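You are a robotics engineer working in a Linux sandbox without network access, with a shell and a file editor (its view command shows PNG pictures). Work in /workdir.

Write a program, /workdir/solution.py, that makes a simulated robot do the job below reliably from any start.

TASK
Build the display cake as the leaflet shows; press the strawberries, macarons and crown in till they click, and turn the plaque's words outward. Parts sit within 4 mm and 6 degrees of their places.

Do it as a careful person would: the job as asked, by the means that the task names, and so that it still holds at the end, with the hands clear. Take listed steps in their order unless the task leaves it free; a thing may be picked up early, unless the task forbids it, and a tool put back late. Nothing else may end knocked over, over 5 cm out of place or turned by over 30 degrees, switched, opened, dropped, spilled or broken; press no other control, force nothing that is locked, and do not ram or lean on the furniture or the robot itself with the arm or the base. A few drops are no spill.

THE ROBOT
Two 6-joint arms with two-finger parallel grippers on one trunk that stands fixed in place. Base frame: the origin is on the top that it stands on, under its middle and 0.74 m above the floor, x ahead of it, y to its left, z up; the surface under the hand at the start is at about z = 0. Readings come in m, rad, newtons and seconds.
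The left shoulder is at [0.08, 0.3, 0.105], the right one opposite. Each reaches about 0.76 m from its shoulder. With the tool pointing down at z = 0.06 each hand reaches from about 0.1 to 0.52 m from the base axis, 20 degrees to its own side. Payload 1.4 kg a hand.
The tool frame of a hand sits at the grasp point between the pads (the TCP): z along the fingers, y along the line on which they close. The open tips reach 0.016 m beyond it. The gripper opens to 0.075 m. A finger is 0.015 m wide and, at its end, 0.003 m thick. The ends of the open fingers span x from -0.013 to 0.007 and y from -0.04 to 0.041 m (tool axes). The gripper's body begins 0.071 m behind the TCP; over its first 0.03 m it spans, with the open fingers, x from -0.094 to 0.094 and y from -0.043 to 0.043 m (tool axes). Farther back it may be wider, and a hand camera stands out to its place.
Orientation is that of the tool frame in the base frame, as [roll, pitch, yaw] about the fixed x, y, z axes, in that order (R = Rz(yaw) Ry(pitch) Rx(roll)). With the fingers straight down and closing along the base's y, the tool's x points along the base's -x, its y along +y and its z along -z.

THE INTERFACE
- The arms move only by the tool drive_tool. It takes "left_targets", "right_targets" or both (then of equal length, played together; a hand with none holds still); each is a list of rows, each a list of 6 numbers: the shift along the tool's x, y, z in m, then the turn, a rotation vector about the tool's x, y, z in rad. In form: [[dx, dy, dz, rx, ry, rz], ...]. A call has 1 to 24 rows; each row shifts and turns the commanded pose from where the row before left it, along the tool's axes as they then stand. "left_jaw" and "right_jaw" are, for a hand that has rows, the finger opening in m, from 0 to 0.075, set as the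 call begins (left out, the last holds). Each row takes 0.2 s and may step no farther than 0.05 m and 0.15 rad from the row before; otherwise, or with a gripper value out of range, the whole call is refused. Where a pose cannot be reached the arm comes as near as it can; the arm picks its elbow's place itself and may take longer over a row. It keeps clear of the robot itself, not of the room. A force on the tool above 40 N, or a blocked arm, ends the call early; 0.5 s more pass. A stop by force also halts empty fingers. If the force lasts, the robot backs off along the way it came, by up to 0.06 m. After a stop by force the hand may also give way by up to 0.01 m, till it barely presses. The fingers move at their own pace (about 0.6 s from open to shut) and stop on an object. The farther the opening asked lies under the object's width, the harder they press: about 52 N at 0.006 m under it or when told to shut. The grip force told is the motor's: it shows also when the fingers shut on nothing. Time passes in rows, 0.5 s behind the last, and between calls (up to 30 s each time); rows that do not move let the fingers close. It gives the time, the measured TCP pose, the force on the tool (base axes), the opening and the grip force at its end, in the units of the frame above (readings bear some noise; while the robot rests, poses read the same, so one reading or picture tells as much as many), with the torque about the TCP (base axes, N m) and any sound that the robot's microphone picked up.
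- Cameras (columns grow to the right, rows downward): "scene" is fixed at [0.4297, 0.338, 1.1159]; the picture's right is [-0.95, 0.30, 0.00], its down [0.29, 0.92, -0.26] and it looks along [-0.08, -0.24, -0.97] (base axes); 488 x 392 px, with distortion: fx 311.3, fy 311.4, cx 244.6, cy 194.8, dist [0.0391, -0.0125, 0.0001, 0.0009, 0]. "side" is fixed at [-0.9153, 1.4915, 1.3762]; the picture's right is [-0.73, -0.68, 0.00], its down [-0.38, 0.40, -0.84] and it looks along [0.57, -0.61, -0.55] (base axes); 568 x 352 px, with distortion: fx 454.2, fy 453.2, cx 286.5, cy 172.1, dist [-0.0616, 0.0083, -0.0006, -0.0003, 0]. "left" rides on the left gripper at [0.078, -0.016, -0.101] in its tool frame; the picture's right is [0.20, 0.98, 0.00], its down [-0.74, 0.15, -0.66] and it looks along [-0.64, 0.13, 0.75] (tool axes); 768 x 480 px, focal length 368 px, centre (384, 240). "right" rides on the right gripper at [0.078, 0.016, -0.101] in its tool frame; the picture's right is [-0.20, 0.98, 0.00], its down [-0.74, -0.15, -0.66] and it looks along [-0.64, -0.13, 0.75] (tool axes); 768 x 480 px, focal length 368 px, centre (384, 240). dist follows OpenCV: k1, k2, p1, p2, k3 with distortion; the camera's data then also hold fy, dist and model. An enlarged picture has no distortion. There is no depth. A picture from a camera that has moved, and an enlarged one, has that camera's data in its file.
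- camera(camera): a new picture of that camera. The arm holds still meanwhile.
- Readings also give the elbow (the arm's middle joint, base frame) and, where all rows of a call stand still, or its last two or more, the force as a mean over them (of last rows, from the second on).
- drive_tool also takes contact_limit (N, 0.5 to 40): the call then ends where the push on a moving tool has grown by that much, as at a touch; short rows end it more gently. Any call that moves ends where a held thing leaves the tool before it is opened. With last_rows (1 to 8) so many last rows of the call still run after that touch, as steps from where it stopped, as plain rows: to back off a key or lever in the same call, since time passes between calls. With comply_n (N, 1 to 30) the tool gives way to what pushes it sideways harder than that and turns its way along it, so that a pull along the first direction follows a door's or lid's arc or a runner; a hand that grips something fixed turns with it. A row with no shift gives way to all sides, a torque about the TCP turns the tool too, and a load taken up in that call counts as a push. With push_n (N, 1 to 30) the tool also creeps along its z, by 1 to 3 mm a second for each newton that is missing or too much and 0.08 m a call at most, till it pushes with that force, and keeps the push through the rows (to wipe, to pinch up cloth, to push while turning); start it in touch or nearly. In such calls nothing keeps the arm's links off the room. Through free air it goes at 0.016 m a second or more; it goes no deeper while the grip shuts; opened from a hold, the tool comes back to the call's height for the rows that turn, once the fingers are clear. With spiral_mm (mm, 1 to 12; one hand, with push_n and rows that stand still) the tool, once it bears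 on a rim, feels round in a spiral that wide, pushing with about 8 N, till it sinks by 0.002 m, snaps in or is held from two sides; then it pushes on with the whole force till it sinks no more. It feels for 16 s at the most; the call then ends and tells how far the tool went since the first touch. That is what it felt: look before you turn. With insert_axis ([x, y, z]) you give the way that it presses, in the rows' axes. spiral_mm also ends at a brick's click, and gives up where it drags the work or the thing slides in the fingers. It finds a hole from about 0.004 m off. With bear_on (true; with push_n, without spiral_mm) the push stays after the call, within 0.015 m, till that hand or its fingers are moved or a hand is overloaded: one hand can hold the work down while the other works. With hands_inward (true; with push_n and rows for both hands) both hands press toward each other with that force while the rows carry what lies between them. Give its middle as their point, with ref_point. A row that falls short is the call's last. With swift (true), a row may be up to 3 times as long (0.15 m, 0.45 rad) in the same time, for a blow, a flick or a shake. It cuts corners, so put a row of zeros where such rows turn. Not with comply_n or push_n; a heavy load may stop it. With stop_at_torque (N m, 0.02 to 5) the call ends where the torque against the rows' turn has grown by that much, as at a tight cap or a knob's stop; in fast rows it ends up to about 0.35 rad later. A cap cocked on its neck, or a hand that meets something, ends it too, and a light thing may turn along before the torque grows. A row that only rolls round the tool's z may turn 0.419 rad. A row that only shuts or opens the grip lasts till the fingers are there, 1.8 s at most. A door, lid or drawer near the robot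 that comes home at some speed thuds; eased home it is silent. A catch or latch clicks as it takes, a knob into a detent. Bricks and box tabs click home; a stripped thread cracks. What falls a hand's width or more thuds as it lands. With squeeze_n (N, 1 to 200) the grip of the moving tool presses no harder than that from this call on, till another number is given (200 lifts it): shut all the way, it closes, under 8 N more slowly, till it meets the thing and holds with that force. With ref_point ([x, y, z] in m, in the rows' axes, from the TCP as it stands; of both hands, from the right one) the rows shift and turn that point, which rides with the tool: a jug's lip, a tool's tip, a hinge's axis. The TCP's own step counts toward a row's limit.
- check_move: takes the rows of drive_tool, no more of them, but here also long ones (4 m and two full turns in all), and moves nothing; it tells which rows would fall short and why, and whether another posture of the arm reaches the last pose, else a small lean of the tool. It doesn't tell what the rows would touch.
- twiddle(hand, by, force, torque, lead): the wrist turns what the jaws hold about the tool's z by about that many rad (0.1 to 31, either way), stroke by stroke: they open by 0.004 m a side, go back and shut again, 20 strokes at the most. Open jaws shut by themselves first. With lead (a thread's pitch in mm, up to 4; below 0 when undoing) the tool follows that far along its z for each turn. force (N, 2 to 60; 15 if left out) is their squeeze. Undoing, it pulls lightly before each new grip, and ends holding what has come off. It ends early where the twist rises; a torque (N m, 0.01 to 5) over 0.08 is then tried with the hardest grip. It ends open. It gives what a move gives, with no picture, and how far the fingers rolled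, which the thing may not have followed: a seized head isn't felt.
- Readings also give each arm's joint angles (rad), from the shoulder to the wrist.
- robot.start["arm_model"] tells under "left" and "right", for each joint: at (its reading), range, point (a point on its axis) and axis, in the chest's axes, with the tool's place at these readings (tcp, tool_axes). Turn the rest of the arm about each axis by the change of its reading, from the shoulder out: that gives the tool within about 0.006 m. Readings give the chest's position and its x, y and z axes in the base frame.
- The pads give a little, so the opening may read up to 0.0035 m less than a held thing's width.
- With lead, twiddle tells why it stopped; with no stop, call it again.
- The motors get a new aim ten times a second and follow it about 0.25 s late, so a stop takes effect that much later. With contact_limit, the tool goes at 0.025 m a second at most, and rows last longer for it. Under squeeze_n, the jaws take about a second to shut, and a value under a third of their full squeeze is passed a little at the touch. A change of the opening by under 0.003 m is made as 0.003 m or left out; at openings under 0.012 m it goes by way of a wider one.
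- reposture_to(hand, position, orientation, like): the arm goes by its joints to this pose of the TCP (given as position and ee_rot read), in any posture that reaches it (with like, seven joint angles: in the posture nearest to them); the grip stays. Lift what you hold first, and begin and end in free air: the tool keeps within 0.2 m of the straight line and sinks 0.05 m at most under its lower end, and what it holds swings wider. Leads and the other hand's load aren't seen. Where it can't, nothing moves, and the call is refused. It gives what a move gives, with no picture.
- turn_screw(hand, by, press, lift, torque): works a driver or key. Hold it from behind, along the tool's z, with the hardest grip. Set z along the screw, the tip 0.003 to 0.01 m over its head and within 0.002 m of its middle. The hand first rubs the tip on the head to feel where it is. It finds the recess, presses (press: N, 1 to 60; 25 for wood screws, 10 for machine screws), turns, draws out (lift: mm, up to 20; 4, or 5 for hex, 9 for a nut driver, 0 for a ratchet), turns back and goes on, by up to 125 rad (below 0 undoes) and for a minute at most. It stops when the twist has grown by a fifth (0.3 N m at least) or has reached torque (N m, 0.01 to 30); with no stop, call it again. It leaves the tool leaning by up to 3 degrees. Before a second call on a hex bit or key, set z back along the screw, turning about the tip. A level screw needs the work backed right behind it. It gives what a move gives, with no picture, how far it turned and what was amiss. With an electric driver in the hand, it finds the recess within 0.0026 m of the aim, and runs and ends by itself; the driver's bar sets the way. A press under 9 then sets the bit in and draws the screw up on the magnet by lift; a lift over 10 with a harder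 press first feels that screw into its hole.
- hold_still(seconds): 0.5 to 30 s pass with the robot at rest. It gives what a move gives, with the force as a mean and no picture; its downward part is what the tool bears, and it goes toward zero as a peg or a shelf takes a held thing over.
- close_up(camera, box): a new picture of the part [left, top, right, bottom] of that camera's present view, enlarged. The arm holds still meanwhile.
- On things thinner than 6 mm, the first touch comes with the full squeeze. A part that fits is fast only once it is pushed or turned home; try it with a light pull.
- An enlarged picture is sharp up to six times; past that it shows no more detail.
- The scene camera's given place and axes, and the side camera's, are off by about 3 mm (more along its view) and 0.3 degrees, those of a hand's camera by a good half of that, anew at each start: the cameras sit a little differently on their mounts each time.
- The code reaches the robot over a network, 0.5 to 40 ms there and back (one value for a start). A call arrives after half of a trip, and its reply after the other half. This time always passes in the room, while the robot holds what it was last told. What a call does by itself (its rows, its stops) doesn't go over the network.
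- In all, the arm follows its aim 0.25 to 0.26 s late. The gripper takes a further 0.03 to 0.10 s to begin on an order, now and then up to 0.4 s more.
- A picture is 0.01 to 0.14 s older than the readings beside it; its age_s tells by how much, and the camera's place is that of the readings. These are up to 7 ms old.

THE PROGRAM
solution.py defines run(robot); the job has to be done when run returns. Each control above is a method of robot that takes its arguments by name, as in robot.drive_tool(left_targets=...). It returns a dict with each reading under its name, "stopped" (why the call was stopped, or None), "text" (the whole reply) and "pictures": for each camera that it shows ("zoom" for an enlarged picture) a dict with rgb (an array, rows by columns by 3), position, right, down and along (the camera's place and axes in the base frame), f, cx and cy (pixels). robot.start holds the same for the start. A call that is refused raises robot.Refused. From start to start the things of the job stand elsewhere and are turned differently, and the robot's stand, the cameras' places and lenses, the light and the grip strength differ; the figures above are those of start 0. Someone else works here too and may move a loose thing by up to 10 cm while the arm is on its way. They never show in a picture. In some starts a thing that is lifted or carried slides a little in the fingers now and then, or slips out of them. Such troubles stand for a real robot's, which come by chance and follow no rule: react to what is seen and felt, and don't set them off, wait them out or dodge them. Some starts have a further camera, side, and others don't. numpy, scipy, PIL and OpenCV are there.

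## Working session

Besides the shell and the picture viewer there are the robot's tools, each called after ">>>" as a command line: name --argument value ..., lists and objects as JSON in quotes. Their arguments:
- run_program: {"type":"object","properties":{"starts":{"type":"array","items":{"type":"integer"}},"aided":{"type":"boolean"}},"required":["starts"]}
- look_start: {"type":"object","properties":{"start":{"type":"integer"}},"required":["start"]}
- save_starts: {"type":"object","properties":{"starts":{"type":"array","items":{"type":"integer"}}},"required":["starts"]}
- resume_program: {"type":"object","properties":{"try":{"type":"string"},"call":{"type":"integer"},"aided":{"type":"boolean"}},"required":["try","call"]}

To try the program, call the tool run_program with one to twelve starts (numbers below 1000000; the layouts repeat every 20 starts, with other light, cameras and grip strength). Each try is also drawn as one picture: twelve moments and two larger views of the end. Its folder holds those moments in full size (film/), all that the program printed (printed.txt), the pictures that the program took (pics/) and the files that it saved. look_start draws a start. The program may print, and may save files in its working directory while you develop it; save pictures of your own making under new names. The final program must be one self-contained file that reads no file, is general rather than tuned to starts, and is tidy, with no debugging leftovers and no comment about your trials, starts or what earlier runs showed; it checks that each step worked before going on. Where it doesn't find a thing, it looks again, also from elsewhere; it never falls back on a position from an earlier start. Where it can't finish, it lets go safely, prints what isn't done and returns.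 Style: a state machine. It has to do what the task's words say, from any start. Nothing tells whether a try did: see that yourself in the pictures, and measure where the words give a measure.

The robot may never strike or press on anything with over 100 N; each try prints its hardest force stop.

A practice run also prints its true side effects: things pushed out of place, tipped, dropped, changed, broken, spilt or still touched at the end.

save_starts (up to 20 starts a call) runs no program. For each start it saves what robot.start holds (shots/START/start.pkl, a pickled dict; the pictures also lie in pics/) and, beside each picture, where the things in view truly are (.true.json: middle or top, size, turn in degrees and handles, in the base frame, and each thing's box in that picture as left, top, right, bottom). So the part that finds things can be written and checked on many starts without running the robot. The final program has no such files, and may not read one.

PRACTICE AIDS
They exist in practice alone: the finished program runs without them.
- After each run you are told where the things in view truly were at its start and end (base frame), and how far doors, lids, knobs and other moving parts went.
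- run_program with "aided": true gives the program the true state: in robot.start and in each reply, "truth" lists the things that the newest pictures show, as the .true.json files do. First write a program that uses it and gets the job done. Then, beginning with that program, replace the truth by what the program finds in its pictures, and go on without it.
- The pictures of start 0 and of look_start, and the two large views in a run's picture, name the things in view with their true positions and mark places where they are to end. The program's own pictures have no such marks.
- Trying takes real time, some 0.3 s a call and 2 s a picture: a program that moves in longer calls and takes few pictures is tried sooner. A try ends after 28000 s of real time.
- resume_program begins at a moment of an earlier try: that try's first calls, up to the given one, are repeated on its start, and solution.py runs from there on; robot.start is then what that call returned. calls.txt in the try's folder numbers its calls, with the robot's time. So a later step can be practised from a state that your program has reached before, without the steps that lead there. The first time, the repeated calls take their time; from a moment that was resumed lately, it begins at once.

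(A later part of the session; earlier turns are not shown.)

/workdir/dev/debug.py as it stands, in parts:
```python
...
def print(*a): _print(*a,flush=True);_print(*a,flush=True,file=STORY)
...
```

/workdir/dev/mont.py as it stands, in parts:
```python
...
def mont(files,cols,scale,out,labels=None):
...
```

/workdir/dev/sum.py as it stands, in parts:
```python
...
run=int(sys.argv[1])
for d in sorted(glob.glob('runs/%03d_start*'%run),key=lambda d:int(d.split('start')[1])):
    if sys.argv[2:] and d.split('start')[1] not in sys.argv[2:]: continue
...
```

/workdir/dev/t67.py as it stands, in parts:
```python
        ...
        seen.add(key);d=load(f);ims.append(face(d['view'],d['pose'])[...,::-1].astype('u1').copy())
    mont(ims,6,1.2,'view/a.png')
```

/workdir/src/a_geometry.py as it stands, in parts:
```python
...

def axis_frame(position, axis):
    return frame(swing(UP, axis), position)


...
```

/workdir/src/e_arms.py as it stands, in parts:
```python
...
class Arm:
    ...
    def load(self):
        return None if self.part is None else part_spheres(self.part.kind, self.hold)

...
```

```bash
cd /workdir; ls runs/027_start40 runs/027_start40/film; ls runs/027_start40/pics | wc -l; ls runs/027_start40/pics | tail -24; tail -12 runs/027_start40/calls.txt | cut -c1-200; df -h /workdir | tail -1
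```

```text
runs/027_start40:
calls.txt
film
film.png
pics
printed.txt
solution.py

runs/027_start40/film:
00_0s.png
01_42s.png
02_80s.png
03_119s.png
04_178s.png
05_255s.png
06_318s.png
07_447s.png
08_617s.png
09_760s.png
10_888s.png
11_1008s.png
368
936_right.json
936_right.png
937_zoom.json
937_zoom.png
940_right.json
940_right.png
941_zoom.json
941_zoom.png
959_zoom.json
959_zoom.png
962_zoom.json
962_zoom.png
975_zoom.json
975_zoom.png
980_right.json
980_right.png
981_zoom.json
981_zoom.png
984_right.json
984_right.png
985_zoom.json
985_zoom.png
997_zoom.json
997_zoom.png
1051 992.8 s close_up
1052 993.5 s check_move
1053 998.8 s drive_tool
1054 998.8 s check_move
1055 1004.1 s drive_tool
1056 1004.1 s check_move
1057 1004.8 s drive_tool
1058 1004.9 s close_up
1059 1004.9 s close_up
1060 1004.9 s close_up
1061 1005.4 s check_move
1062 1008.4 s drive_tool
/dev/vda        252G  7.4G   74G  10% /
```

View /workdir/runs/027_start46/film.png

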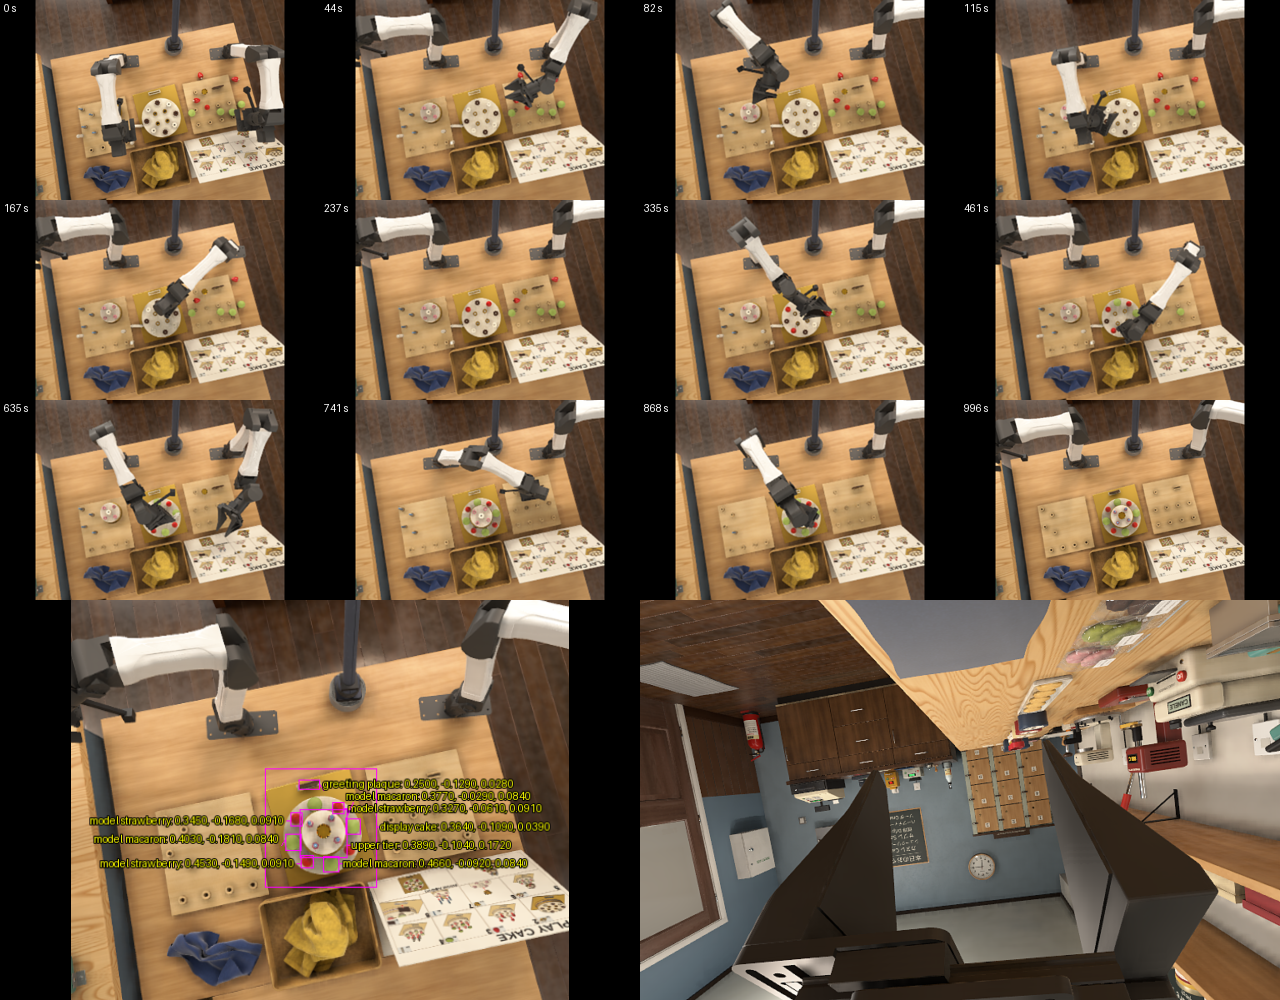

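```bash
cd /workdir && cat > dev/ends.py <<'E'
import sys,glob,json,re,cv2,numpy as np
rows=[]
for d in sorted(glob.glob('runs/%03d_start*'%int(sys.argv[1]))):
    fs=sorted(glob.glob(d+'/pics/*_zoom.json'),key=lambda f:int(re.findall(r'(\d+)_zoom',f)[0]))
    def z(f):
        j=json.load(open(f));j=j.get('camera',j) if isinstance(j.get('camera'),dict) else j
        return j['position'][2]
    top=[f for f in fs if z(f)>0.9][-1];hand=[f for f in fs if z(f)<0.7][-1]
    ims=[]
    for f in(top,hand):
        im=cv2.imread(f[:-4]+'png');h,w=im.shape[:2];s=min(h,w);im=im[(h-s)//2:(h+s)//2,(w-s)//2:(w+s)//2]
        ims.append(cv2.resize(im,(300,300),interpolation=cv2.INTER_AREA))
    im=np.vstack(ims);cv2.putText(im,d.split('start')[1],(5,22),0,0.7,(255,0,0),2);rows.append(im)
n=(len(rows)+1)//2
while len(rows)<2*n: rows.append(rows[0]*0)
cv2.imwrite('view/a.png',np.vstack([np.hstack(rows[:n]),np.hstack(rows[n:])]))
E
python3 dev/ends.py 27
```

```text
(no output)
```

View /workdir/view/a.png

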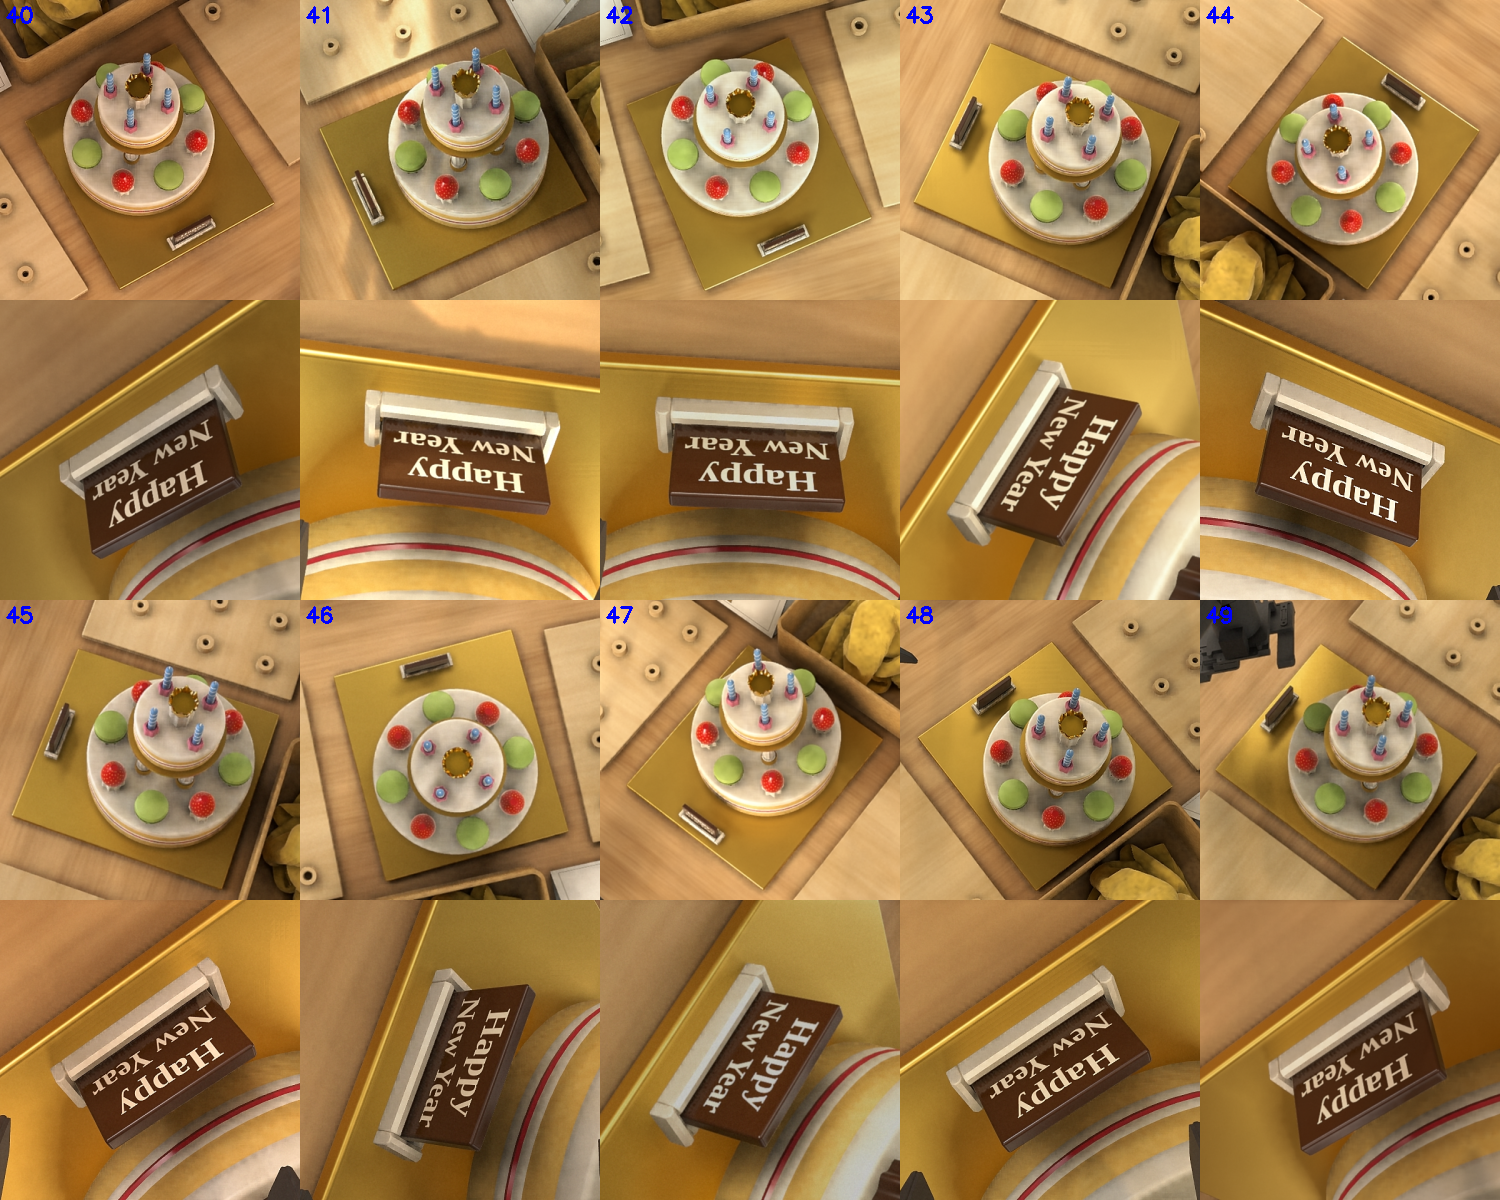

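>>> run_program --starts '[50,51,52,53,54,55,56,57,58,59]' --aided false

```text
start 50: the program ran to its end; ended at 1406 s after 1345 calls; force stops 0; side effects: none; picture: runs/028_start50/film.png
truly, at the start (base frame, m): display cake middle [0.336, 0.051, 0.039], turned -91.0 degrees; cake pillar middle [0.356, -0.118, 0.018], turned -5.0 degrees; cake pillar middle [0.402, -0.323, 0.046], turned 144.0 degrees; cake pillar middle [0.373, -0.256, 0.046], turned -46.0 degrees; cake pillar middle [0.427, -0.393, 0.036], turned 90.0 degrees; upper tier middle [0.27, -0.173, 0.051], turned 85.0 degrees; model candle middle [0.352, -0.297, 0.039], turned -91.0 degrees; model candle middle [0.312, -0.343, 0.039], turned -91.0 degrees; model candle middle [0.257, -0.296, 0.039], turned -91.0 degrees; model candle middle [0.217, -0.342, 0.039], turned -91.0 degrees; greeting plaque middle [0.26, 0.392, 0.03], turned -91.0 degrees; model strawberry middle [0.321, 0.424, 0.023], turned -66.0 degrees; model macaron middle [0.416, 0.488, 0.015], turned 35.0 degrees; model strawberry middle [0.345, 0.337, 0.024], turned 60.0 degrees; model macaron middle [0.276, 0.217, 0.025], turned 112.0 degrees; model strawberry middle [0.352, 0.506, 0.013], turned -51.0 degrees
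truly, at the end (base frame, m): display cake middle [0.336, 0.052, 0.039], turned -91.0 degrees; cake pillar middle [0.388, 0.077, 0.104], turned -25.0 degrees; cake pillar middle [0.336, 0.026, 0.104], turned 144.0 degrees; cake pillar middle [0.387, 0.025, 0.104], turned -49.0 degrees; cake pillar middle [0.336, 0.077, 0.104], turned -175.0 degrees; upper tier middle [0.361, 0.051, 0.172], turned 89.0 degrees; model candle middle [0.336, 0.077, 0.213], turned -123.0 degrees; model candle middle [0.386, 0.076, 0.213], turned -8.0 degrees; model candle middle [0.386, 0.026, 0.213], turned -5.0 degrees; model candle middle [0.335, 0.026, 0.213], turned -1.0 degrees; greeting plaque middle [0.22, 0.053, 0.028], turned -91.0 degrees; model strawberry middle [0.307, -0.002, 0.091], turned 141.0 degrees; model macaron middle [0.361, -0.026, 0.084], turned 74.0 degrees; model strawberry middle [0.417, 0.105, 0.091], turned 119.0 degrees; model macaron middle [0.285, 0.052, 0.084], turned 92.0 degrees; model strawberry middle [0.416, -0.004, 0.091], turned 156.0 degrees
pick: no free way for the right arm
pick: no free way for the right arm
hand_over: the right arm was stopped: stopped in row 6 (right hand): the held thing left the tool; the commanded pose is now the measured one
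pick: the right arm was stopped: stopped in row 5 (right hand): the held thing left the tool; the commanded pose is now the measured one
pick: the right hand has met something
The cake is built.

start 51: the program ran to its end; ended at 1072 s after 1086 calls; force stops 0; side effects: none; picture: runs/028_start51/film.png
truly, at the start (base frame, m): display cake middle [0.339, 0.004, 0.039], turned -84.0 degrees; cake pillar middle [0.467, -0.419, 0.036], turned -167.0 degrees; cake pillar middle [0.432, -0.172, 0.046], turned 57.0 degrees; cake pillar middle [0.324, -0.374, 0.046], turned -128.0 degrees; cake pillar middle [0.449, -0.22, 0.046], turned 120.0 degrees; upper tier middle [0.328, -0.238, 0.051], turned -84.0 degrees; model candle middle [0.399, -0.334, 0.039], turned -84.0 degrees; model candle middle [0.364, -0.385, 0.039], turned -84.0 degrees; model candle middle [0.304, -0.345, 0.039], turned -84.0 degrees; model candle middle [0.27, -0.396, 0.039], turned -84.0 degrees; greeting plaque middle [0.225, 0.339, 0.03], turned -84.0 degrees; model strawberry middle [0.267, 0.447, 0.013], turned 46.0 degrees; model macaron middle [0.456, 0.154, 0.018], turned 91.0 degrees; model strawberry middle [0.198, 0.405, 0.023], turned 152.0 degrees; model macaron middle [0.353, 0.26, 0.025], turned -130.0 degrees; model strawberry middle [0.137, 0.27, 0.014], turned 124.0 degrees
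truly, at the end (base frame, m): display cake middle [0.339, 0.004, 0.039], turned -84.0 degrees; cake pillar middle [0.392, -0.016, 0.104], turned -35.0 degrees; cake pillar middle [0.342, -0.021, 0.104], turned 130.0 degrees; cake pillar middle [0.336, 0.029, 0.104], turned 14.0 degrees; cake pillar middle [0.387, 0.035, 0.104], turned -159.0 degrees; upper tier middle [0.364, 0.006, 0.172], turned -84.0 degrees; model candle middle [0.336, 0.029, 0.213], turned -53.0 degrees; model candle middle [0.393, -0.016, 0.213], turned -36.0 degrees; model candle middle [0.387, 0.034, 0.213], turned -38.0 degrees; model candle middle [0.342, -0.022, 0.213], turned -41.0 degrees; greeting plaque middle [0.223, -0.009, 0.028], turned -84.0 degrees; model strawberry middle [0.425, -0.041, 0.091], turned 119.0 degrees; model macaron middle [0.373, -0.07, 0.084], turned 95.0 degrees; model strawberry middle [0.316, -0.054, 0.091], turned 138.0 degrees; model macaron middle [0.288, -0.002, 0.084], turned -81.0 degrees; model strawberry middle [0.412, 0.067, 0.091], turned -170.0 degrees
The cake is built.

start 52: the program ran to its end; ended at 1067 s after 1127 calls; force stops 0; side effects: none; picture: runs/028_start52/film.png
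truly, at the start (base frame, m): display cake middle [0.378, -0.038, 0.039], turned -95.0 degrees; cake pillar middle [0.555, -0.3, 0.009], turned -95.0 degrees; cake pillar middle [0.272, -0.44, 0.046], turned 87.0 degrees; cake pillar middle [0.443, -0.529, 0.009], turned -54.0 degrees; cake pillar middle [0.396, -0.314, 0.046], turned 82.0 degrees; upper tier middle [0.295, -0.264, 0.051], turned 129.0 degrees; model candle middle [0.37, -0.387, 0.039], turned -95.0 degrees; model candle middle [0.326, -0.43, 0.039], turned -95.0 degrees; model candle middle [0.275, -0.379, 0.039], turned -95.0 degrees; model candle middle [0.231, -0.423, 0.039], turned -95.0 degrees; greeting plaque middle [0.326, 0.307, 0.03], turned -95.0 degrees; model strawberry middle [0.328, 0.224, 0.024], turned 30.0 degrees; model macaron middle [0.465, 0.335, 0.025], turned -47.0 degrees; model strawberry middle [0.361, 0.294, 0.023], turned 144.0 degrees; model macaron middle [0.527, 0.242, 0.025], turned -119.0 degrees; model strawberry middle [0.382, 0.427, 0.013], turned 61.0 degrees
truly, at the end (base frame, m): display cake middle [0.378, -0.038, 0.039], turned -95.0 degrees; cake pillar middle [0.38, -0.013, 0.104], turned -52.0 degrees; cake pillar middle [0.431, -0.017, 0.104], turned 125.0 degrees; cake pillar middle [0.427, -0.068, 0.104], turned -79.0 degrees; cake pillar middle [0.376, -0.064, 0.104], turned -175.0 degrees; upper tier middle [0.403, -0.039, 0.172], turned 176.0 degrees; model candle middle [0.427, -0.066, 0.213], turned -46.0 degrees; model candle middle [0.38, -0.012, 0.213], turned -59.0 degrees; model candle middle [0.431, -0.016, 0.213], turned -68.0 degrees; model candle middle [0.376, -0.062, 0.213], turned -66.0 degrees; greeting plaque middle [0.262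, -0.028, 0.028], turned -95.0 degrees; model strawberry middle [0.345, -0.09, 0.091], turned -23.0 degrees; model macaron middle [0.41, 0.036, 0.084], turned -88.0 degrees; model strawberry middle [0.463, 0.009, 0.091], turned 127.0 degrees; model macaron middle [0.398, -0.117, 0.084], turned -107.0 degrees; model strawberry middle [0.454, -0.099, 0.091], turned 109.0 degrees
The cake is built.

start 53: the program ran to its end; ended at 1048 s after 1066 calls; force stops 0; side effects: none; picture: runs/028_start53/film.png
truly, at the start (base frame, m): display cake middle [0.319, -0.112, 0.039], turned -81.0 degrees; cake pillar middle [0.473, -0.496, 0.046], turned -165.0 degrees; cake pillar middle [0.427, -0.306, 0.046], turned -29.0 degrees; cake pillar middle [0.523, -0.343, 0.046], turned 147.0 degrees; cake pillar middle [0.467, -0.421, 0.046], turned 83.0 degrees; upper tier middle [0.35, -0.355, 0.051], turned -84.0 degrees; model candle middle [0.419, -0.452, 0.039], turned -84.0 degrees; model candle middle [0.384, -0.502, 0.039], turned -84.0 degrees; model candle middle [0.325, -0.461, 0.039], turned -84.0 degrees; model candle middle [0.289, -0.512, 0.039], turned -84.0 degrees; greeting plaque middle [0.253, 0.223, 0.03], turned -84.0 degrees; model strawberry middle [0.23, 0.338, 0.014], turned 150.0 degrees; model macaron middle [0.446, 0.298, 0.025], turned 31.0 degrees; model strawberry middle [0.28, 0.171, 0.023], turned 96.0 degrees; model macaron middle [0.36, 0.298, 0.025], turned 13.0 degrees; model strawberry middle [0.338, 0.191, 0.024], turned 157.0 degrees
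truly, at the end (base frame, m): display cake middle [0.269, -0.131, 0.039], turned -81.0 degrees; cake pillar middle [0.273, -0.156, 0.104], turned -104.0 degrees; cake pillar middle [0.317, -0.098, 0.104], turned -7.0 degrees; cake pillar middle [0.266, -0.106, 0.104], turned -144.0 degrees; cake pillar middle [0.324, -0.149, 0.104], turned 98.0 degrees; upper tier middle [0.295, -0.127, 0.172], turned -82.0 degrees; model candle middle [0.324, -0.149, 0.213], turned -33.0 degrees; model candle middle [0.267, -0.106, 0.213], turned -36.0 degrees; model candle middle [0.317, -0.099, 0.213], turned -48.0 degrees; model candle middle [0.274, -0.156, 0.213], turned -45.0 degrees; greeting plaque middle [0.155, -0.148, 0.028], turned -82.0 degrees; model strawberry middle [0.341, -0.065, 0.091], turned -79.0 degrees; model macaron middle [0.219, -0.139, 0.084], turned 13.0 degrees; model strawberry middle [0.249, -0.189, 0.091], turned 137.0 degrees; model macaron middle [0.307, -0.203, 0.084], turned 103.0 degrees; model strawberry middle [0.357, -0.173, 0.091], turned 124.0 degrees
calibrate: the cake was moved
The cake is built.

start 54: the program ran to its end; ended at 1116 s after 1151 calls; force stops 0; side effects: none; picture: runs/028_start54/film.png
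truly, at the start (base frame, m): display cake middle [0.293, -0.06, 0.039], turned -86.0 degrees; cake pillar middle [0.446, -0.358, 0.046], turned 179.0 degrees; cake pillar middle [0.436, -0.282, 0.046], turned 31.0 degrees; cake pillar middle [0.436, -0.466, 0.046], turned 102.0 degrees; cake pillar middle [0.397, -0.523, 0.009], turned 7.0 degrees; upper tier middle [0.301, -0.29, 0.051], turned 121.0 degrees; model candle middle [0.397, -0.404, 0.039], turned -84.0 degrees; model candle middle [0.362, -0.454, 0.039], turned -84.0 degrees; model candle middle [0.302, -0.413, 0.039], turned -84.0 degrees; model candle middle [0.267, -0.464, 0.039], turned -84.0 degrees; greeting plaque middle [0.229, 0.271, 0.03], turned -84.0 degrees; model strawberry middle [0.245, 0.425, 0.014], turned -40.0 degrees; model macaron middle [0.425, 0.362, 0.025], turned 55.0 degrees; model strawberry middle [0.221, 0.122, 0.023], turned -25.0 degrees; model macaron middle [0.444, 0.269, 0.023], turned -135.0 degrees; model strawberry middle [0.129, 0.194, 0.015], turned 60.0 degrees
truly, at the end (base frame, m): display cake middle [0.296, -0.059, 0.039], turned -86.0 degrees; cake pillar middle [0.346, -0.03, 0.104], turned 175.0 degrees; cake pillar middle [0.349, -0.081, 0.104], turned 25.0 degrees; cake pillar middle [0.299, -0.085, 0.104], turned 140.0 degrees; cake pillar middle [0.295, -0.034, 0.104], turned 98.0 degrees; upper tier middle [0.323, -0.058, 0.172], turned 94.0 degrees; model candle middle [0.296, -0.034, 0.213], turned -44.0 degrees; model candle middle [0.35, -0.082, 0.213], turned -29.0 degrees; model candle middle [0.347, -0.031, 0.213], turned -54.0 degrees; model candle middle [0.3, -0.085, 0.213], turned -47.0 degrees; greeting plaque middle [0.18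, -0.068, 0.028], turned -86.0 degrees; model strawberry middle [0.38, -0.108, 0.091], turned -47.0 degrees; model macaron middle [0.245, -0.063, 0.084], turned -90.0 degrees; model strawberry middle [0.271, -0.116, 0.091], turned -1.0 degrees; model macaron middle [0.398, -0.052, 0.084], turned 127.0 degrees; model strawberry middle [0.372, 0.001, 0.091], turned 56.0 degrees
The cake is built.

start 55: the program ran to its end; ended at 981 s after 1055 calls; force stops 0; side effects: none; picture: runs/028_start55/film.png
truly, at the start (base frame, m): display cake middle [0.32, 0.004, 0.039], turned -96.0 degrees; cake pillar middle [0.388, -0.342, 0.046], turned -157.0 degrees; cake pillar middle [0.275, -0.42, 0.036], turned 168.0 degrees; cake pillar middle [0.396, -0.278, 0.046], turned -121.0 degrees; cake pillar middle [0.478, -0.204, 0.036], turned 85.0 degrees; upper tier middle [0.223, -0.222, 0.051], turned 75.0 degrees; model candle middle [0.34, -0.336, 0.039], turned -93.0 degrees; model candle middle [0.298, -0.381, 0.039], turned -93.0 degrees; model candle middle [0.246, -0.331, 0.039], turned -93.0 degrees; model candle middle [0.203, -0.376, 0.039], turned -93.0 degrees; greeting plaque middle [0.274, 0.356, 0.03], turned -93.0 degrees; model strawberry middle [0.287, 0.476, 0.013], turned 124.0 degrees; model macaron middle [0.428, 0.451, 0.013], turned 20.0 degrees; model strawberry middle [0.24, 0.218, 0.024], turned 178.0 degrees; model macaron middle [0.383, 0.358, 0.023], turned -137.0 degrees; model strawberry middle [0.316, 0.244, 0.023], turned -13.0 degrees
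truly, at the end (base frame, m): display cake middle [0.32, 0.004, 0.039], turned -96.0 degrees; cake pillar middle [0.318, -0.022, 0.104], turned 179.0 degrees; cake pillar middle [0.368, -0.027, 0.104], turned -151.0 degrees; cake pillar middle [0.323, 0.029, 0.104], turned -103.0 degrees; cake pillar middle [0.374, 0.024, 0.104], turned 92.0 degrees; upper tier middle [0.347, 0.001, 0.172], turned 174.0 degrees; model candle middle [0.325, 0.029, 0.213], turned 10.0 degrees; model candle middle [0.37, -0.027, 0.213], turned 40.0 degrees; model candle middle [0.375, 0.023, 0.213], turned 2.0 degrees; model candle middle [0.319, -0.021, 0.213], turned 19.0 degrees; greeting plaque middle [0.205, 0.017, 0.028], turned -96.0 degrees; model strawberry middle [0.406, 0.049, 0.091], turned 150.0 degrees; model macaron middle [0.422, -0.008, 0.084], turned -136.0 degrees; model strawberry middle [0.298, 0.061, 0.091], turned 103.0 degrees; model macaron middle [0.337, -0.076, 0.084], turned 146.0 degrees; model strawberry middle [0.286, -0.047, 0.091], turned 157.0 degrees
pick: the crown isn't where it was
The cake is built.

start 56: the program ran to its end; ended at 1047 s after 1104 calls; force stops 0; side effects: none; picture: runs/028_start56/film.png
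truly, at the start (base frame, m): display cake middle [0.327, 0.028, 0.039], turned -84.0 degrees; cake pillar middle [0.513, -0.311, 0.046], turned -167.0 degrees; cake pillar middle [0.335, -0.318, 0.046], turned -147.0 degrees; cake pillar middle [0.456, -0.293, 0.046], turned -32.0 degrees; cake pillar middle [0.433, -0.367, 0.046], turned -65.0 degrees; upper tier middle [0.323, -0.193, 0.051], turned -116.0 degrees; model candle middle [0.397, -0.327, 0.039], turned -87.0 degrees; model candle middle [0.36, -0.376, 0.039], turned -87.0 degrees; model candle middle [0.302, -0.332, 0.039], turned -87.0 degrees; model candle middle [0.265, -0.382, 0.039], turned -87.0 degrees; greeting plaque middle [0.255, 0.354, 0.03], turned -87.0 degrees; model strawberry middle [0.165, 0.246, 0.013], turned -95.0 degrees; model macaron middle [0.418, 0.463, 0.013], turned 71.0 degrees; model strawberry middle [0.286, 0.491, 0.013], turned 70.0 degrees; model macaron middle [0.345, 0.195, 0.025], turned 110.0 degrees; model strawberry middle [0.295, 0.316, 0.024], turned 21.0 degrees
truly, at the end (base frame, m): display cake middle [0.327, 0.028, 0.039], turned -84.0 degrees; cake pillar middle [0.376, 0.059, 0.104], turned -153.0 degrees; cake pillar middle [0.33, 0.003, 0.104], turned -115.0 degrees; cake pillar middle [0.381, 0.008, 0.104], turned -16.0 degrees; cake pillar middle [0.325, 0.054, 0.104], turned -41.0 degrees; upper tier middle [0.353, 0.031, 0.172], turned -174.0 degrees; model candle middle [0.376, 0.059, 0.213], turned -99.0 degrees; model candle middle [0.325, 0.054, 0.213], turned -90.0 degrees; model candle middle [0.381, 0.009, 0.213], turned -87.0 degrees; model candle middle [0.331, 0.004, 0.213], turned -85.0 degrees; greeting plaque middle [0.212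, 0.017, 0.028], turned -84.0 degrees; model strawberry middle [0.413, -0.018, 0.091], turned -62.0 degrees; model macaron middle [0.43, 0.039, 0.084], turned -95.0 degrees; model strawberry middle [0.304, -0.029, 0.091], turned 154.0 degrees; model macaron middle [0.361, -0.046, 0.084], turned -18.0 degrees; model strawberry middle [0.293, 0.08, 0.091], turned 152.0 degrees
pick: the macaron isn't where it was
hand_over: the right fingers missed the macaron
The cake is built.

start 57: the program ran to its end; ended at 1106 s after 1118 calls; force stops 0; side effects: none; picture: runs/028_start57/film.png
truly, at the start (base frame, m): display cake middle [0.298, -0.087, 0.039], turned -92.0 degrees; cake pillar middle [0.369, -0.362, 0.046], turned 61.0 degrees; cake pillar middle [0.294, -0.52, 0.036], turned -140.0 degrees; cake pillar middle [0.358, -0.556, 0.009], turned 2.0 degrees; cake pillar middle [0.371, -0.27, 0.046], turned -164.0 degrees; upper tier middle [0.208, -0.311, 0.051], turned 124.0 degrees; model candle middle [0.324, -0.437, 0.039], turned -95.0 degrees; model candle middle [0.281, -0.48, 0.039], turned -95.0 degrees; model candle middle [0.229, -0.429, 0.039], turned -95.0 degrees; greeting plaque middle [0.279, 0.257, 0.03], turned -95.0 degrees; model strawberry middle [0.317, 0.387, 0.013], turned 112.0 degrees; model macaron middle [0.415, 0.346, 0.015], turned 171.0 degrees; model strawberry middle [0.318, 0.19, 0.024], turned -154.0 degrees; model macaron middle [0.411, 0.222, 0.023], turned 49.0 degrees; model strawberry middle [0.251, 0.327, 0.024], turned 175.0 degrees; model macaron middle [0.447, 0.162, 0.027], turned -95.0 degrees
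truly, at the end (base frame, m): display cake middle [0.246, -0.077, 0.039], turned -92.0 degrees; cake pillar middle [0.296, -0.104, 0.104], turned 160.0 degrees; cake pillar middle [0.298, -0.053, 0.104], turned 6.0 degrees; cake pillar middle [0.247, -0.051, 0.104], turned -42.0 degrees; cake pillar middle [0.245, -0.103, 0.104], turned -153.0 degrees; upper tier middle [0.271, -0.077, 0.172], turned 179.0 degrees; model candle middle [0.297, -0.102, 0.213], turned -41.0 degrees; model candle middle [0.246, -0.051, 0.213], turned -51.0 degrees; model candle middle [0.297, -0.051, 0.213], turned -52.0 degrees; model candle middle [0.246, -0.102, 0.213], turned -39.0 degrees; greeting plaque middle [0.13, -0.073, 0.028], turned -92.0 degrees; model strawberry middle [0.219, -0.022, 0.091], turned -167.0 degrees; model macaron middle [0.269, -0.155, 0.084], turned -163.0 degrees; model strawberry middle [0.325, -0.134, 0.091], turned 94.0 degrees; model macaron middle [0.195, -0.075, 0.084], turned -59.0 degrees; model strawberry middle [0.328, -0.025, 0.091], turned -54.0 degrees
calibrate: the cake was moved
The cake is built.

start 58: the program ran to its end; ended at 996 s after 1044 calls; force stops 0; side effects: none; picture: runs/028_start58/film.png
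truly, at the start (base frame, m): display cake middle [0.365, -0.012, 0.039], turned -84.0 degrees; cake pillar middle [0.593, -0.319, 0.01], turned -70.0 degrees; cake pillar middle [0.492, -0.304, 0.046], turned 14.0 degrees; cake pillar middle [0.5, -0.477, 0.009], turned -164.0 degrees; cake pillar middle [0.461, -0.348, 0.046], turned 16.0 degrees; upper tier middle [0.351, -0.26, 0.051], turned -84.0 degrees; model candle middle [0.421, -0.356, 0.039], turned -84.0 degrees; model candle middle [0.386, -0.407, 0.039], turned -84.0 degrees; model candle middle [0.327, -0.366, 0.039], turned -84.0 degrees; greeting plaque middle [0.25, 0.318, 0.03], turned -84.0 degrees; model strawberry middle [0.286, 0.272, 0.024], turned 107.0 degrees; model macaron middle [0.359, 0.396, 0.025], turned -165.0 degrees; model strawberry middle [0.174, 0.214, 0.013], turned -7.0 degrees; model macaron middle [0.426, 0.318, 0.027], turned -84.0 degrees; model strawberry middle [0.353, 0.247, 0.034], turned -84.0 degrees; model macaron middle [0.461, 0.239, 0.025], turned -25.0 degrees
truly, at the end (base frame, m): display cake middle [0.366, -0.014, 0.039], turned -85.0 degrees; cake pillar middle [0.42, -0.035, 0.104], turned -111.0 degrees; cake pillar middle [0.369, -0.04, 0.104], turned 147.0 degrees; cake pillar middle [0.365, 0.012, 0.104], turned 38.0 degrees; upper tier middle [0.392, -0.011, 0.172], turned -84.0 degrees; model candle middle [0.42, -0.034, 0.213], turned -88.0 degrees; model candle middle [0.414, 0.017, 0.213], turned -91.0 degrees; model candle middle [0.364, 0.012, 0.213], turned -92.0 degrees; model candle middle [0.369, -0.039, 0.213], turned -62.0 degrees; greeting plaque middle [0.251, -0.024, 0.028], turned -85.0 degrees; model strawberry middle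 [0.343, -0.071, 0.091], turned 156.0 degrees; model macaron middle [0.399, -0.088, 0.084], turned -154.0 degrees; model strawberry middle [0.451, -0.061, 0.091], turned 124.0 degrees; model macaron middle [0.316, -0.018, 0.084], turned -92.0 degrees; model strawberry middle [0.333, 0.038, 0.091], turned -82.0 degrees; model macaron middle [0.469, -0.005, 0.084], turned -69.0 degrees
pick: the pillar isn't where it was
The cake is built.

start 59: the program ran to its end; ended at 1022 s after 1064 calls; force stops 0; side effects: none; picture: runs/028_start59/film.png
truly, at the start (base frame, m): display cake middle [0.25, -0.039, 0.039], turned -90.0 degrees; cake pillar middle [0.407, -0.349, 0.019], turned -152.0 degrees; cake pillar middle [0.37, -0.5, 0.036], turned -176.0 degrees; cake pillar middle [0.395, -0.224, 0.046], turned 112.0 degrees; cake pillar middle [0.252, -0.176, 0.013], turned -39.0 degrees; upper tier middle [0.308, -0.304, 0.051], turned -92.0 degrees; model candle middle [0.364, -0.41, 0.039], turned -92.0 degrees; model candle middle [0.322, -0.455, 0.039], turned -92.0 degrees; model candle middle [0.269, -0.406, 0.039], turned -92.0 degrees; model candle middle [0.227, -0.452, 0.039], turned -92.0 degrees; greeting plaque middle [0.289, 0.282, 0.03], turned -92.0 degrees; model strawberry middle [0.173, 0.261, 0.013], turned 156.0 degrees; model macaron middle [0.465, 0.321, 0.027], turned -92.0 degrees; model strawberry middle [0.349, 0.25, 0.023], turned 39.0 degrees; model macaron middle [0.494, 0.251, 0.025], turned -22.0 degrees; model strawberry middle [0.303, 0.402, 0.015], turned 80.0 degrees
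truly, at the end (base frame, m): display cake middle [0.25, -0.039, 0.039], turned -90.0 degrees; cake pillar middle [0.251, -0.065, 0.104], turned 49.0 degrees; cake pillar middle [0.302, -0.064, 0.104], turned -152.0 degrees; cake pillar middle [0.251, -0.013, 0.104], turned 128.0 degrees; cake pillar middle [0.302, -0.013, 0.104], turned -66.0 degrees; upper tier middle [0.277, -0.038, 0.172], turned -89.0 degrees; model candle middle [0.303, -0.063, 0.213], turned -4.0 degrees; model candle middle [0.251, -0.013, 0.213], turned -56.0 degrees; model candle middle [0.301, -0.013, 0.213], turned -37.0 degrees; model candle middle [0.251, -0.064, 0.213], turned -43.0 degrees; greeting plaque middle [0.134, -0.039, 0.028], turned -90.0 degrees; model strawberry middle [0.222, 0.015, 0.091], turned -178.0 degrees; model macaron middle [0.199, -0.039, 0.084], turned -100.0 degrees; model strawberry middle [0.331, -0.094, 0.091], turned 112.0 degrees; model macaron middle [0.276, -0.116, 0.084], turned -112.0 degrees; model strawberry middle [0.222, -0.094, 0.091], turned -152.0 degrees
The cake is built.
```

```bash
cd /workdir; python3 dev/ends.py 28
```

```text
(no output)
```

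View /workdir/view/a.png

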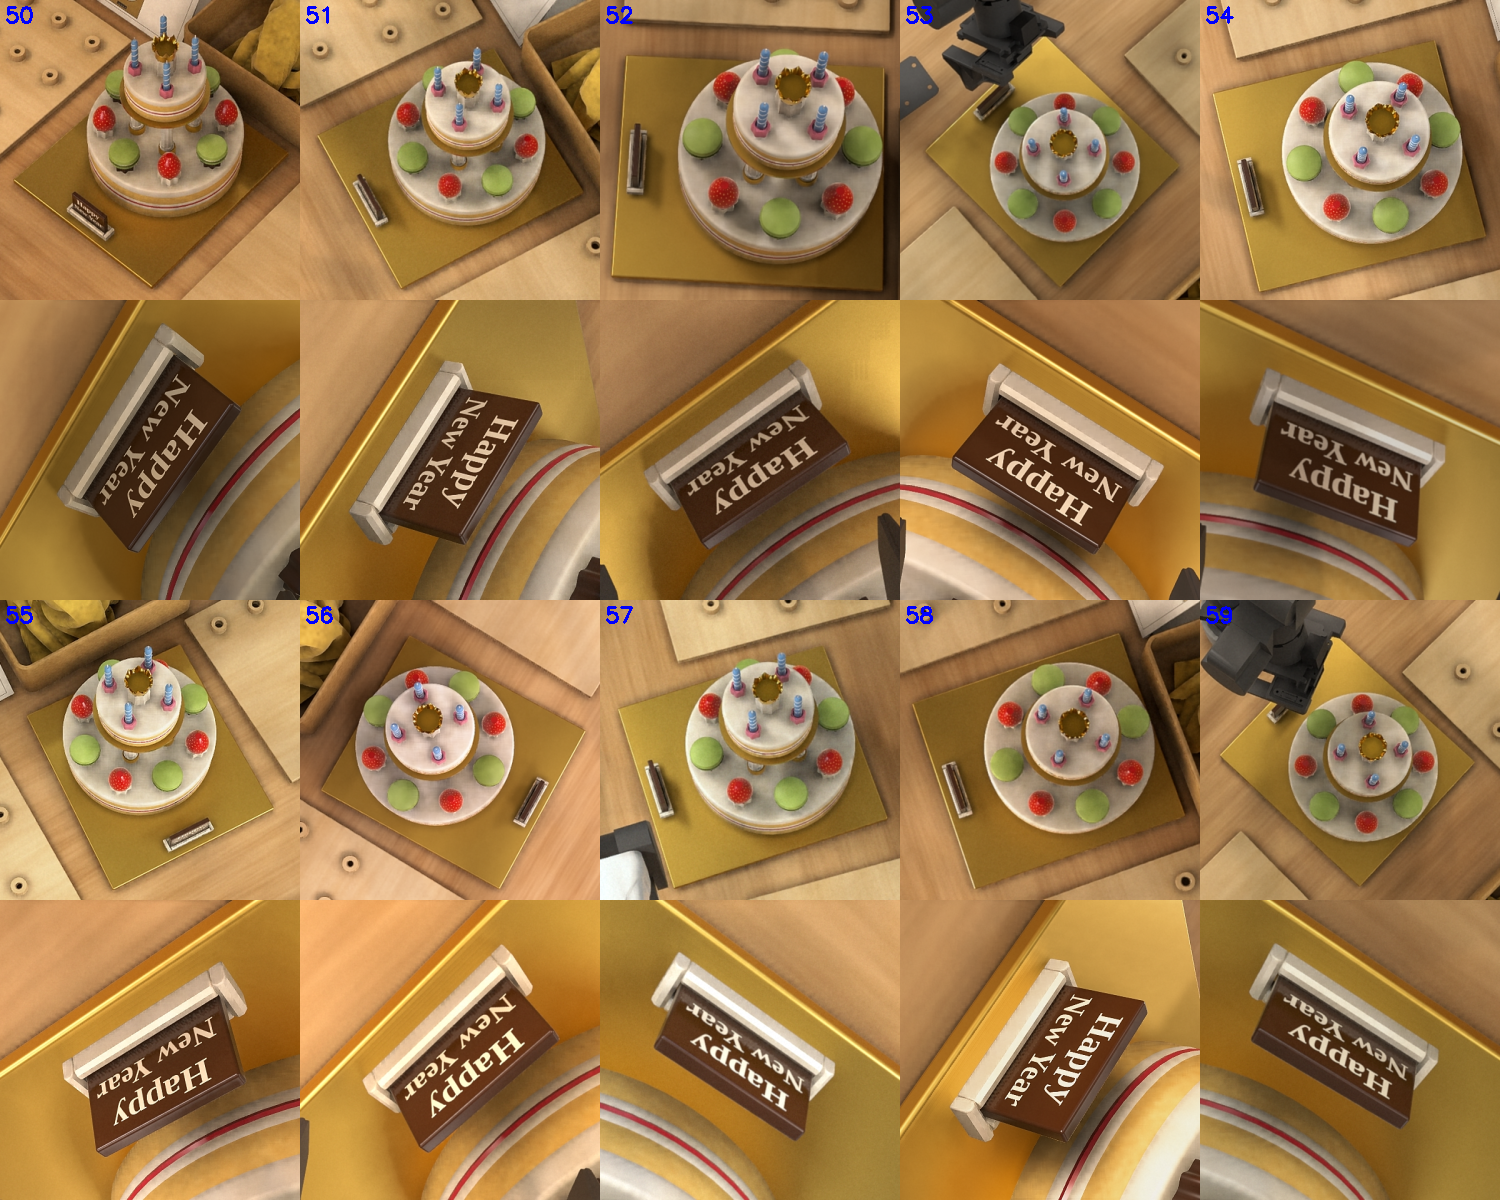

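View /workdir/runs/028_start50/film.png

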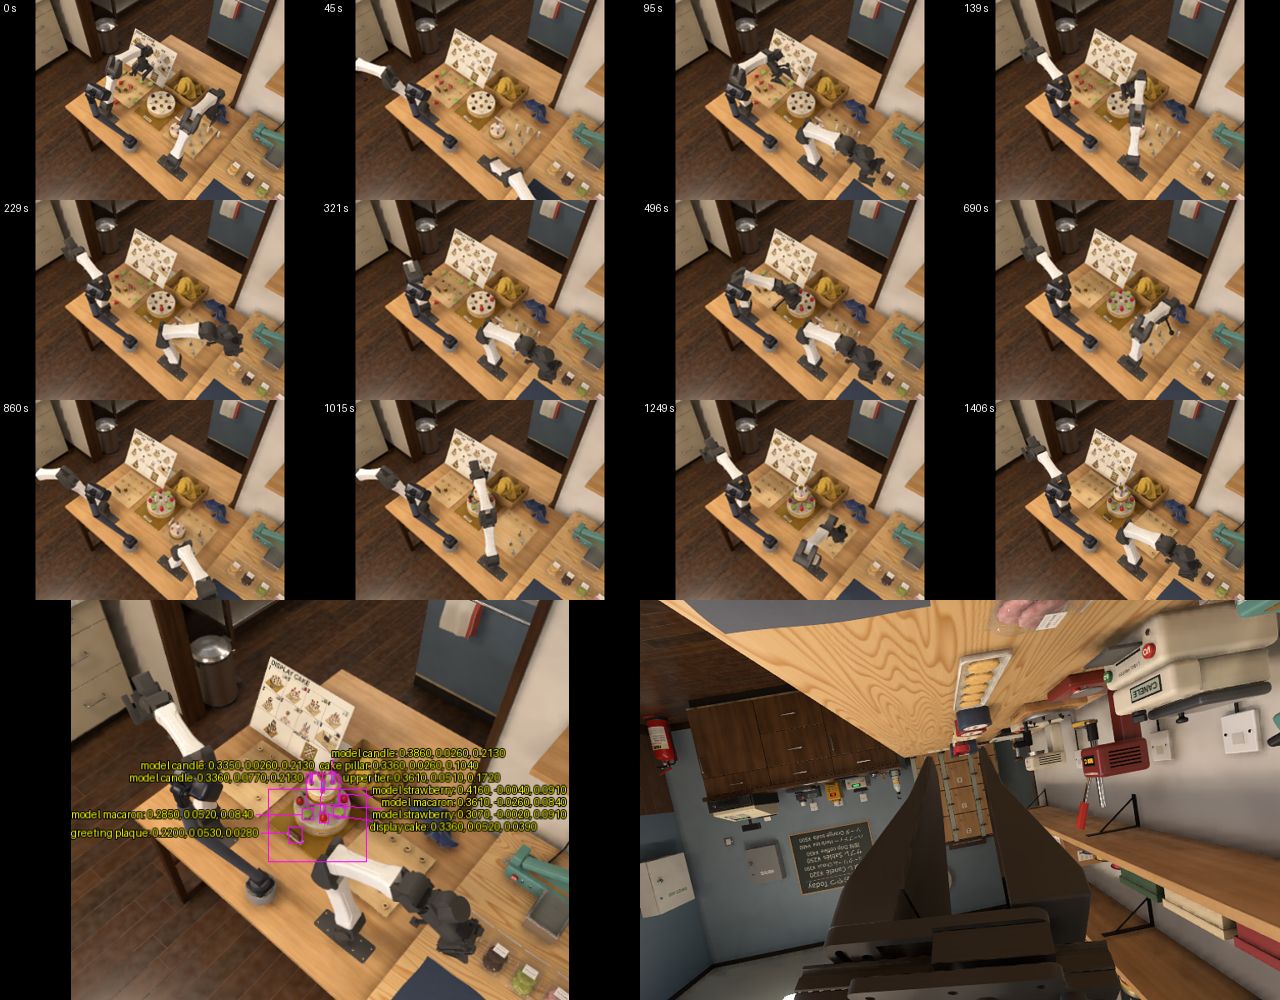

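```bash
cd /workdir && grep -v -E "^[0-9]+ [0-9.]+ s [a-z_]+$" runs/028_start50/calls.txt | cut -c1-200 | head; cat dev/mont.py; python3 - <<'E'
import glob,json,re
for s in (50,53,57):
    fs=sorted(glob.glob('runs/028_start%d/pics/*.json'%s),key=lambda f:int(re.findall(r'pics/(\d+)_',f)[0]))
    print(s,[int(re.findall(r'pics/(\d+)_',f)[0]) for f in fs if json.load(open(f))['position'][2]>0.9][:(200 if s==50 else 14)])
E
head -64 runs/028_start53/calls.txt | tr '\n' ';'
```

```text
import sys,cv2,numpy as np
def mont(files,cols,scale,out,labels=None):
    ims=[cv2.imread(f) if isinstance(f,str) else f for f in files]
    ims=[cv2.resize(i,None,fx=scale,fy=scale,interpolation=cv2.INTER_CUBIC if scale>1 else cv2.INTER_AREA) for i in ims]
    h=max(i.shape[0] for i in ims);w=max(i.shape[1] for i in ims)
    rows=(len(ims)+cols-1)//cols
    M=np.zeros((rows*h,cols*w,3),np.uint8)
    for k,i in enumerate(ims):
        r,c=divmod(k,cols);M[r*h:r*h+i.shape[0],c*w:c*w+i.shape[1]]=i
        t=labels[k] if labels else str(k)
        cv2.putText(M,t,(c*w+3,r*h+14),0,0.5,(0,0,0),3);cv2.putText(M,t,(c*w+3,r*h+14),0,0.5,(0,255,255),1)
    cv2.imwrite(out,M)
if __name__=='__main__':
    import os
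    fs=sys.argv[4:]
    mont(fs,int(sys.argv[2]),float(sys.argv[3]),sys.argv[1],[os.path.basename(f)[:-4] for f in fs])
50 [0, 0, 13, 14, 15, 16, 60, 103, 393, 394, 395, 605, 606, 607, 613, 614, 615, 620, 621, 622, 767, 768, 769, 812, 813, 814, 904, 905, 906, 925, 930, 955, 956, 957, 1040, 1041, 1042, 1188, 1189, 1190, 1214, 1219, 1247, 1248, 1249, 1399, 1400, 1401]
53 [0, 6, 7, 8, 9, 73, 77, 78, 79, 113, 154, 384, 385, 386]
57 [0, 0, 7, 8, 9, 10, 75, 81, 82, 83, 121, 167, 419, 420]
1 3.0 s check_move;2 6.1 s drive_tool;3 6.1 s check_move;4 9.6 s drive_tool;5 9.7 s camera;6 12.3 s close_up;7 12.7 s close_up;8 12.7 s close_up;9 18.8 s check_move;10 20.1 s drive_tool;11 20.2 s check_move;12 25.5 s drive_tool;13 25.5 s check_move;14 26.8 s drive_tool;15 26.8 s camera;16 27.4 s check_move;17 32.7 s drive_tool;18 32.7 s check_move;19 36.8 s drive_tool;20 36.9 s camera;21 37.4 s check_move;22 40.3 s drive_tool;23 40.3 s camera;24 40.8 s check_move;25 46.1 s drive_tool;26 46.1 s check_move;27 47.7 s drive_tool;28 47.7 s camera;29 48.1 s check_move;30 53.4 s drive_tool;31 53.4 s check_move;32 57.8 s drive_tool;33 57.8 s camera;34 58.2 s check_move;35 63.6 s drive_tool;36 63.6 s check_move;37 67.1 s drive_tool;38 67.1 s camera;39 67.5 s check_move;40 71.8 s drive_tool;41 71.8 s camera;42 72.2 s check_move;43 75.2 s drive_tool;44 75.2 s camera;45 75.6 s check_move;46 78.1 s drive_tool;47 78.1 s camera;48 78.5 s check_move;49 83.8 s drive_tool;50 83.8 s check_move;51 85.0 s drive_tool;52 85.0 s camera;53 85.4 s check_move;54 88.3 s drive_tool;55 88.3 s camera;56 88.7 s check_move;57 94.1 s drive_tool;58 94.1 s check_move;59 94.8 s drive_tool;60 94.8 s camera;61 95.2 s close_up;62 95.7 s check_move;63 100.7 s drive_tool;64 100.8 s close_up;
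```

```bash
cd /workdir && python3 - <<'E'
import glob,sys,cv2
sys.path.insert(0,'dev');from mont import mont
def P(s,n): return glob.glob('runs/028_start%d/pics/%03d_*.png'%(s,n))
def allp(s,a,b): return [f for n in range(a,b) for f in P(s,n)]
fs=allp(50,735,770)[-6:]+allp(50,770,815)[-6:]+allp(53,7,8)+allp(53,10,32)[:3]+allp(53,73,74)+allp(53,0,1)[:1]+allp(57,8,9)+allp(57,11,34)[:3]+allp(57,75,76)
mont([cv2.resize(cv2.imread(f),(260,190),interpolation=cv2.INTER_AREA) for f in fs],6,1,'view/a.png',[f.split('start')[1].replace('/pics/',' ')[:-4] for f in fs])
E
```

```text
(no output)
```

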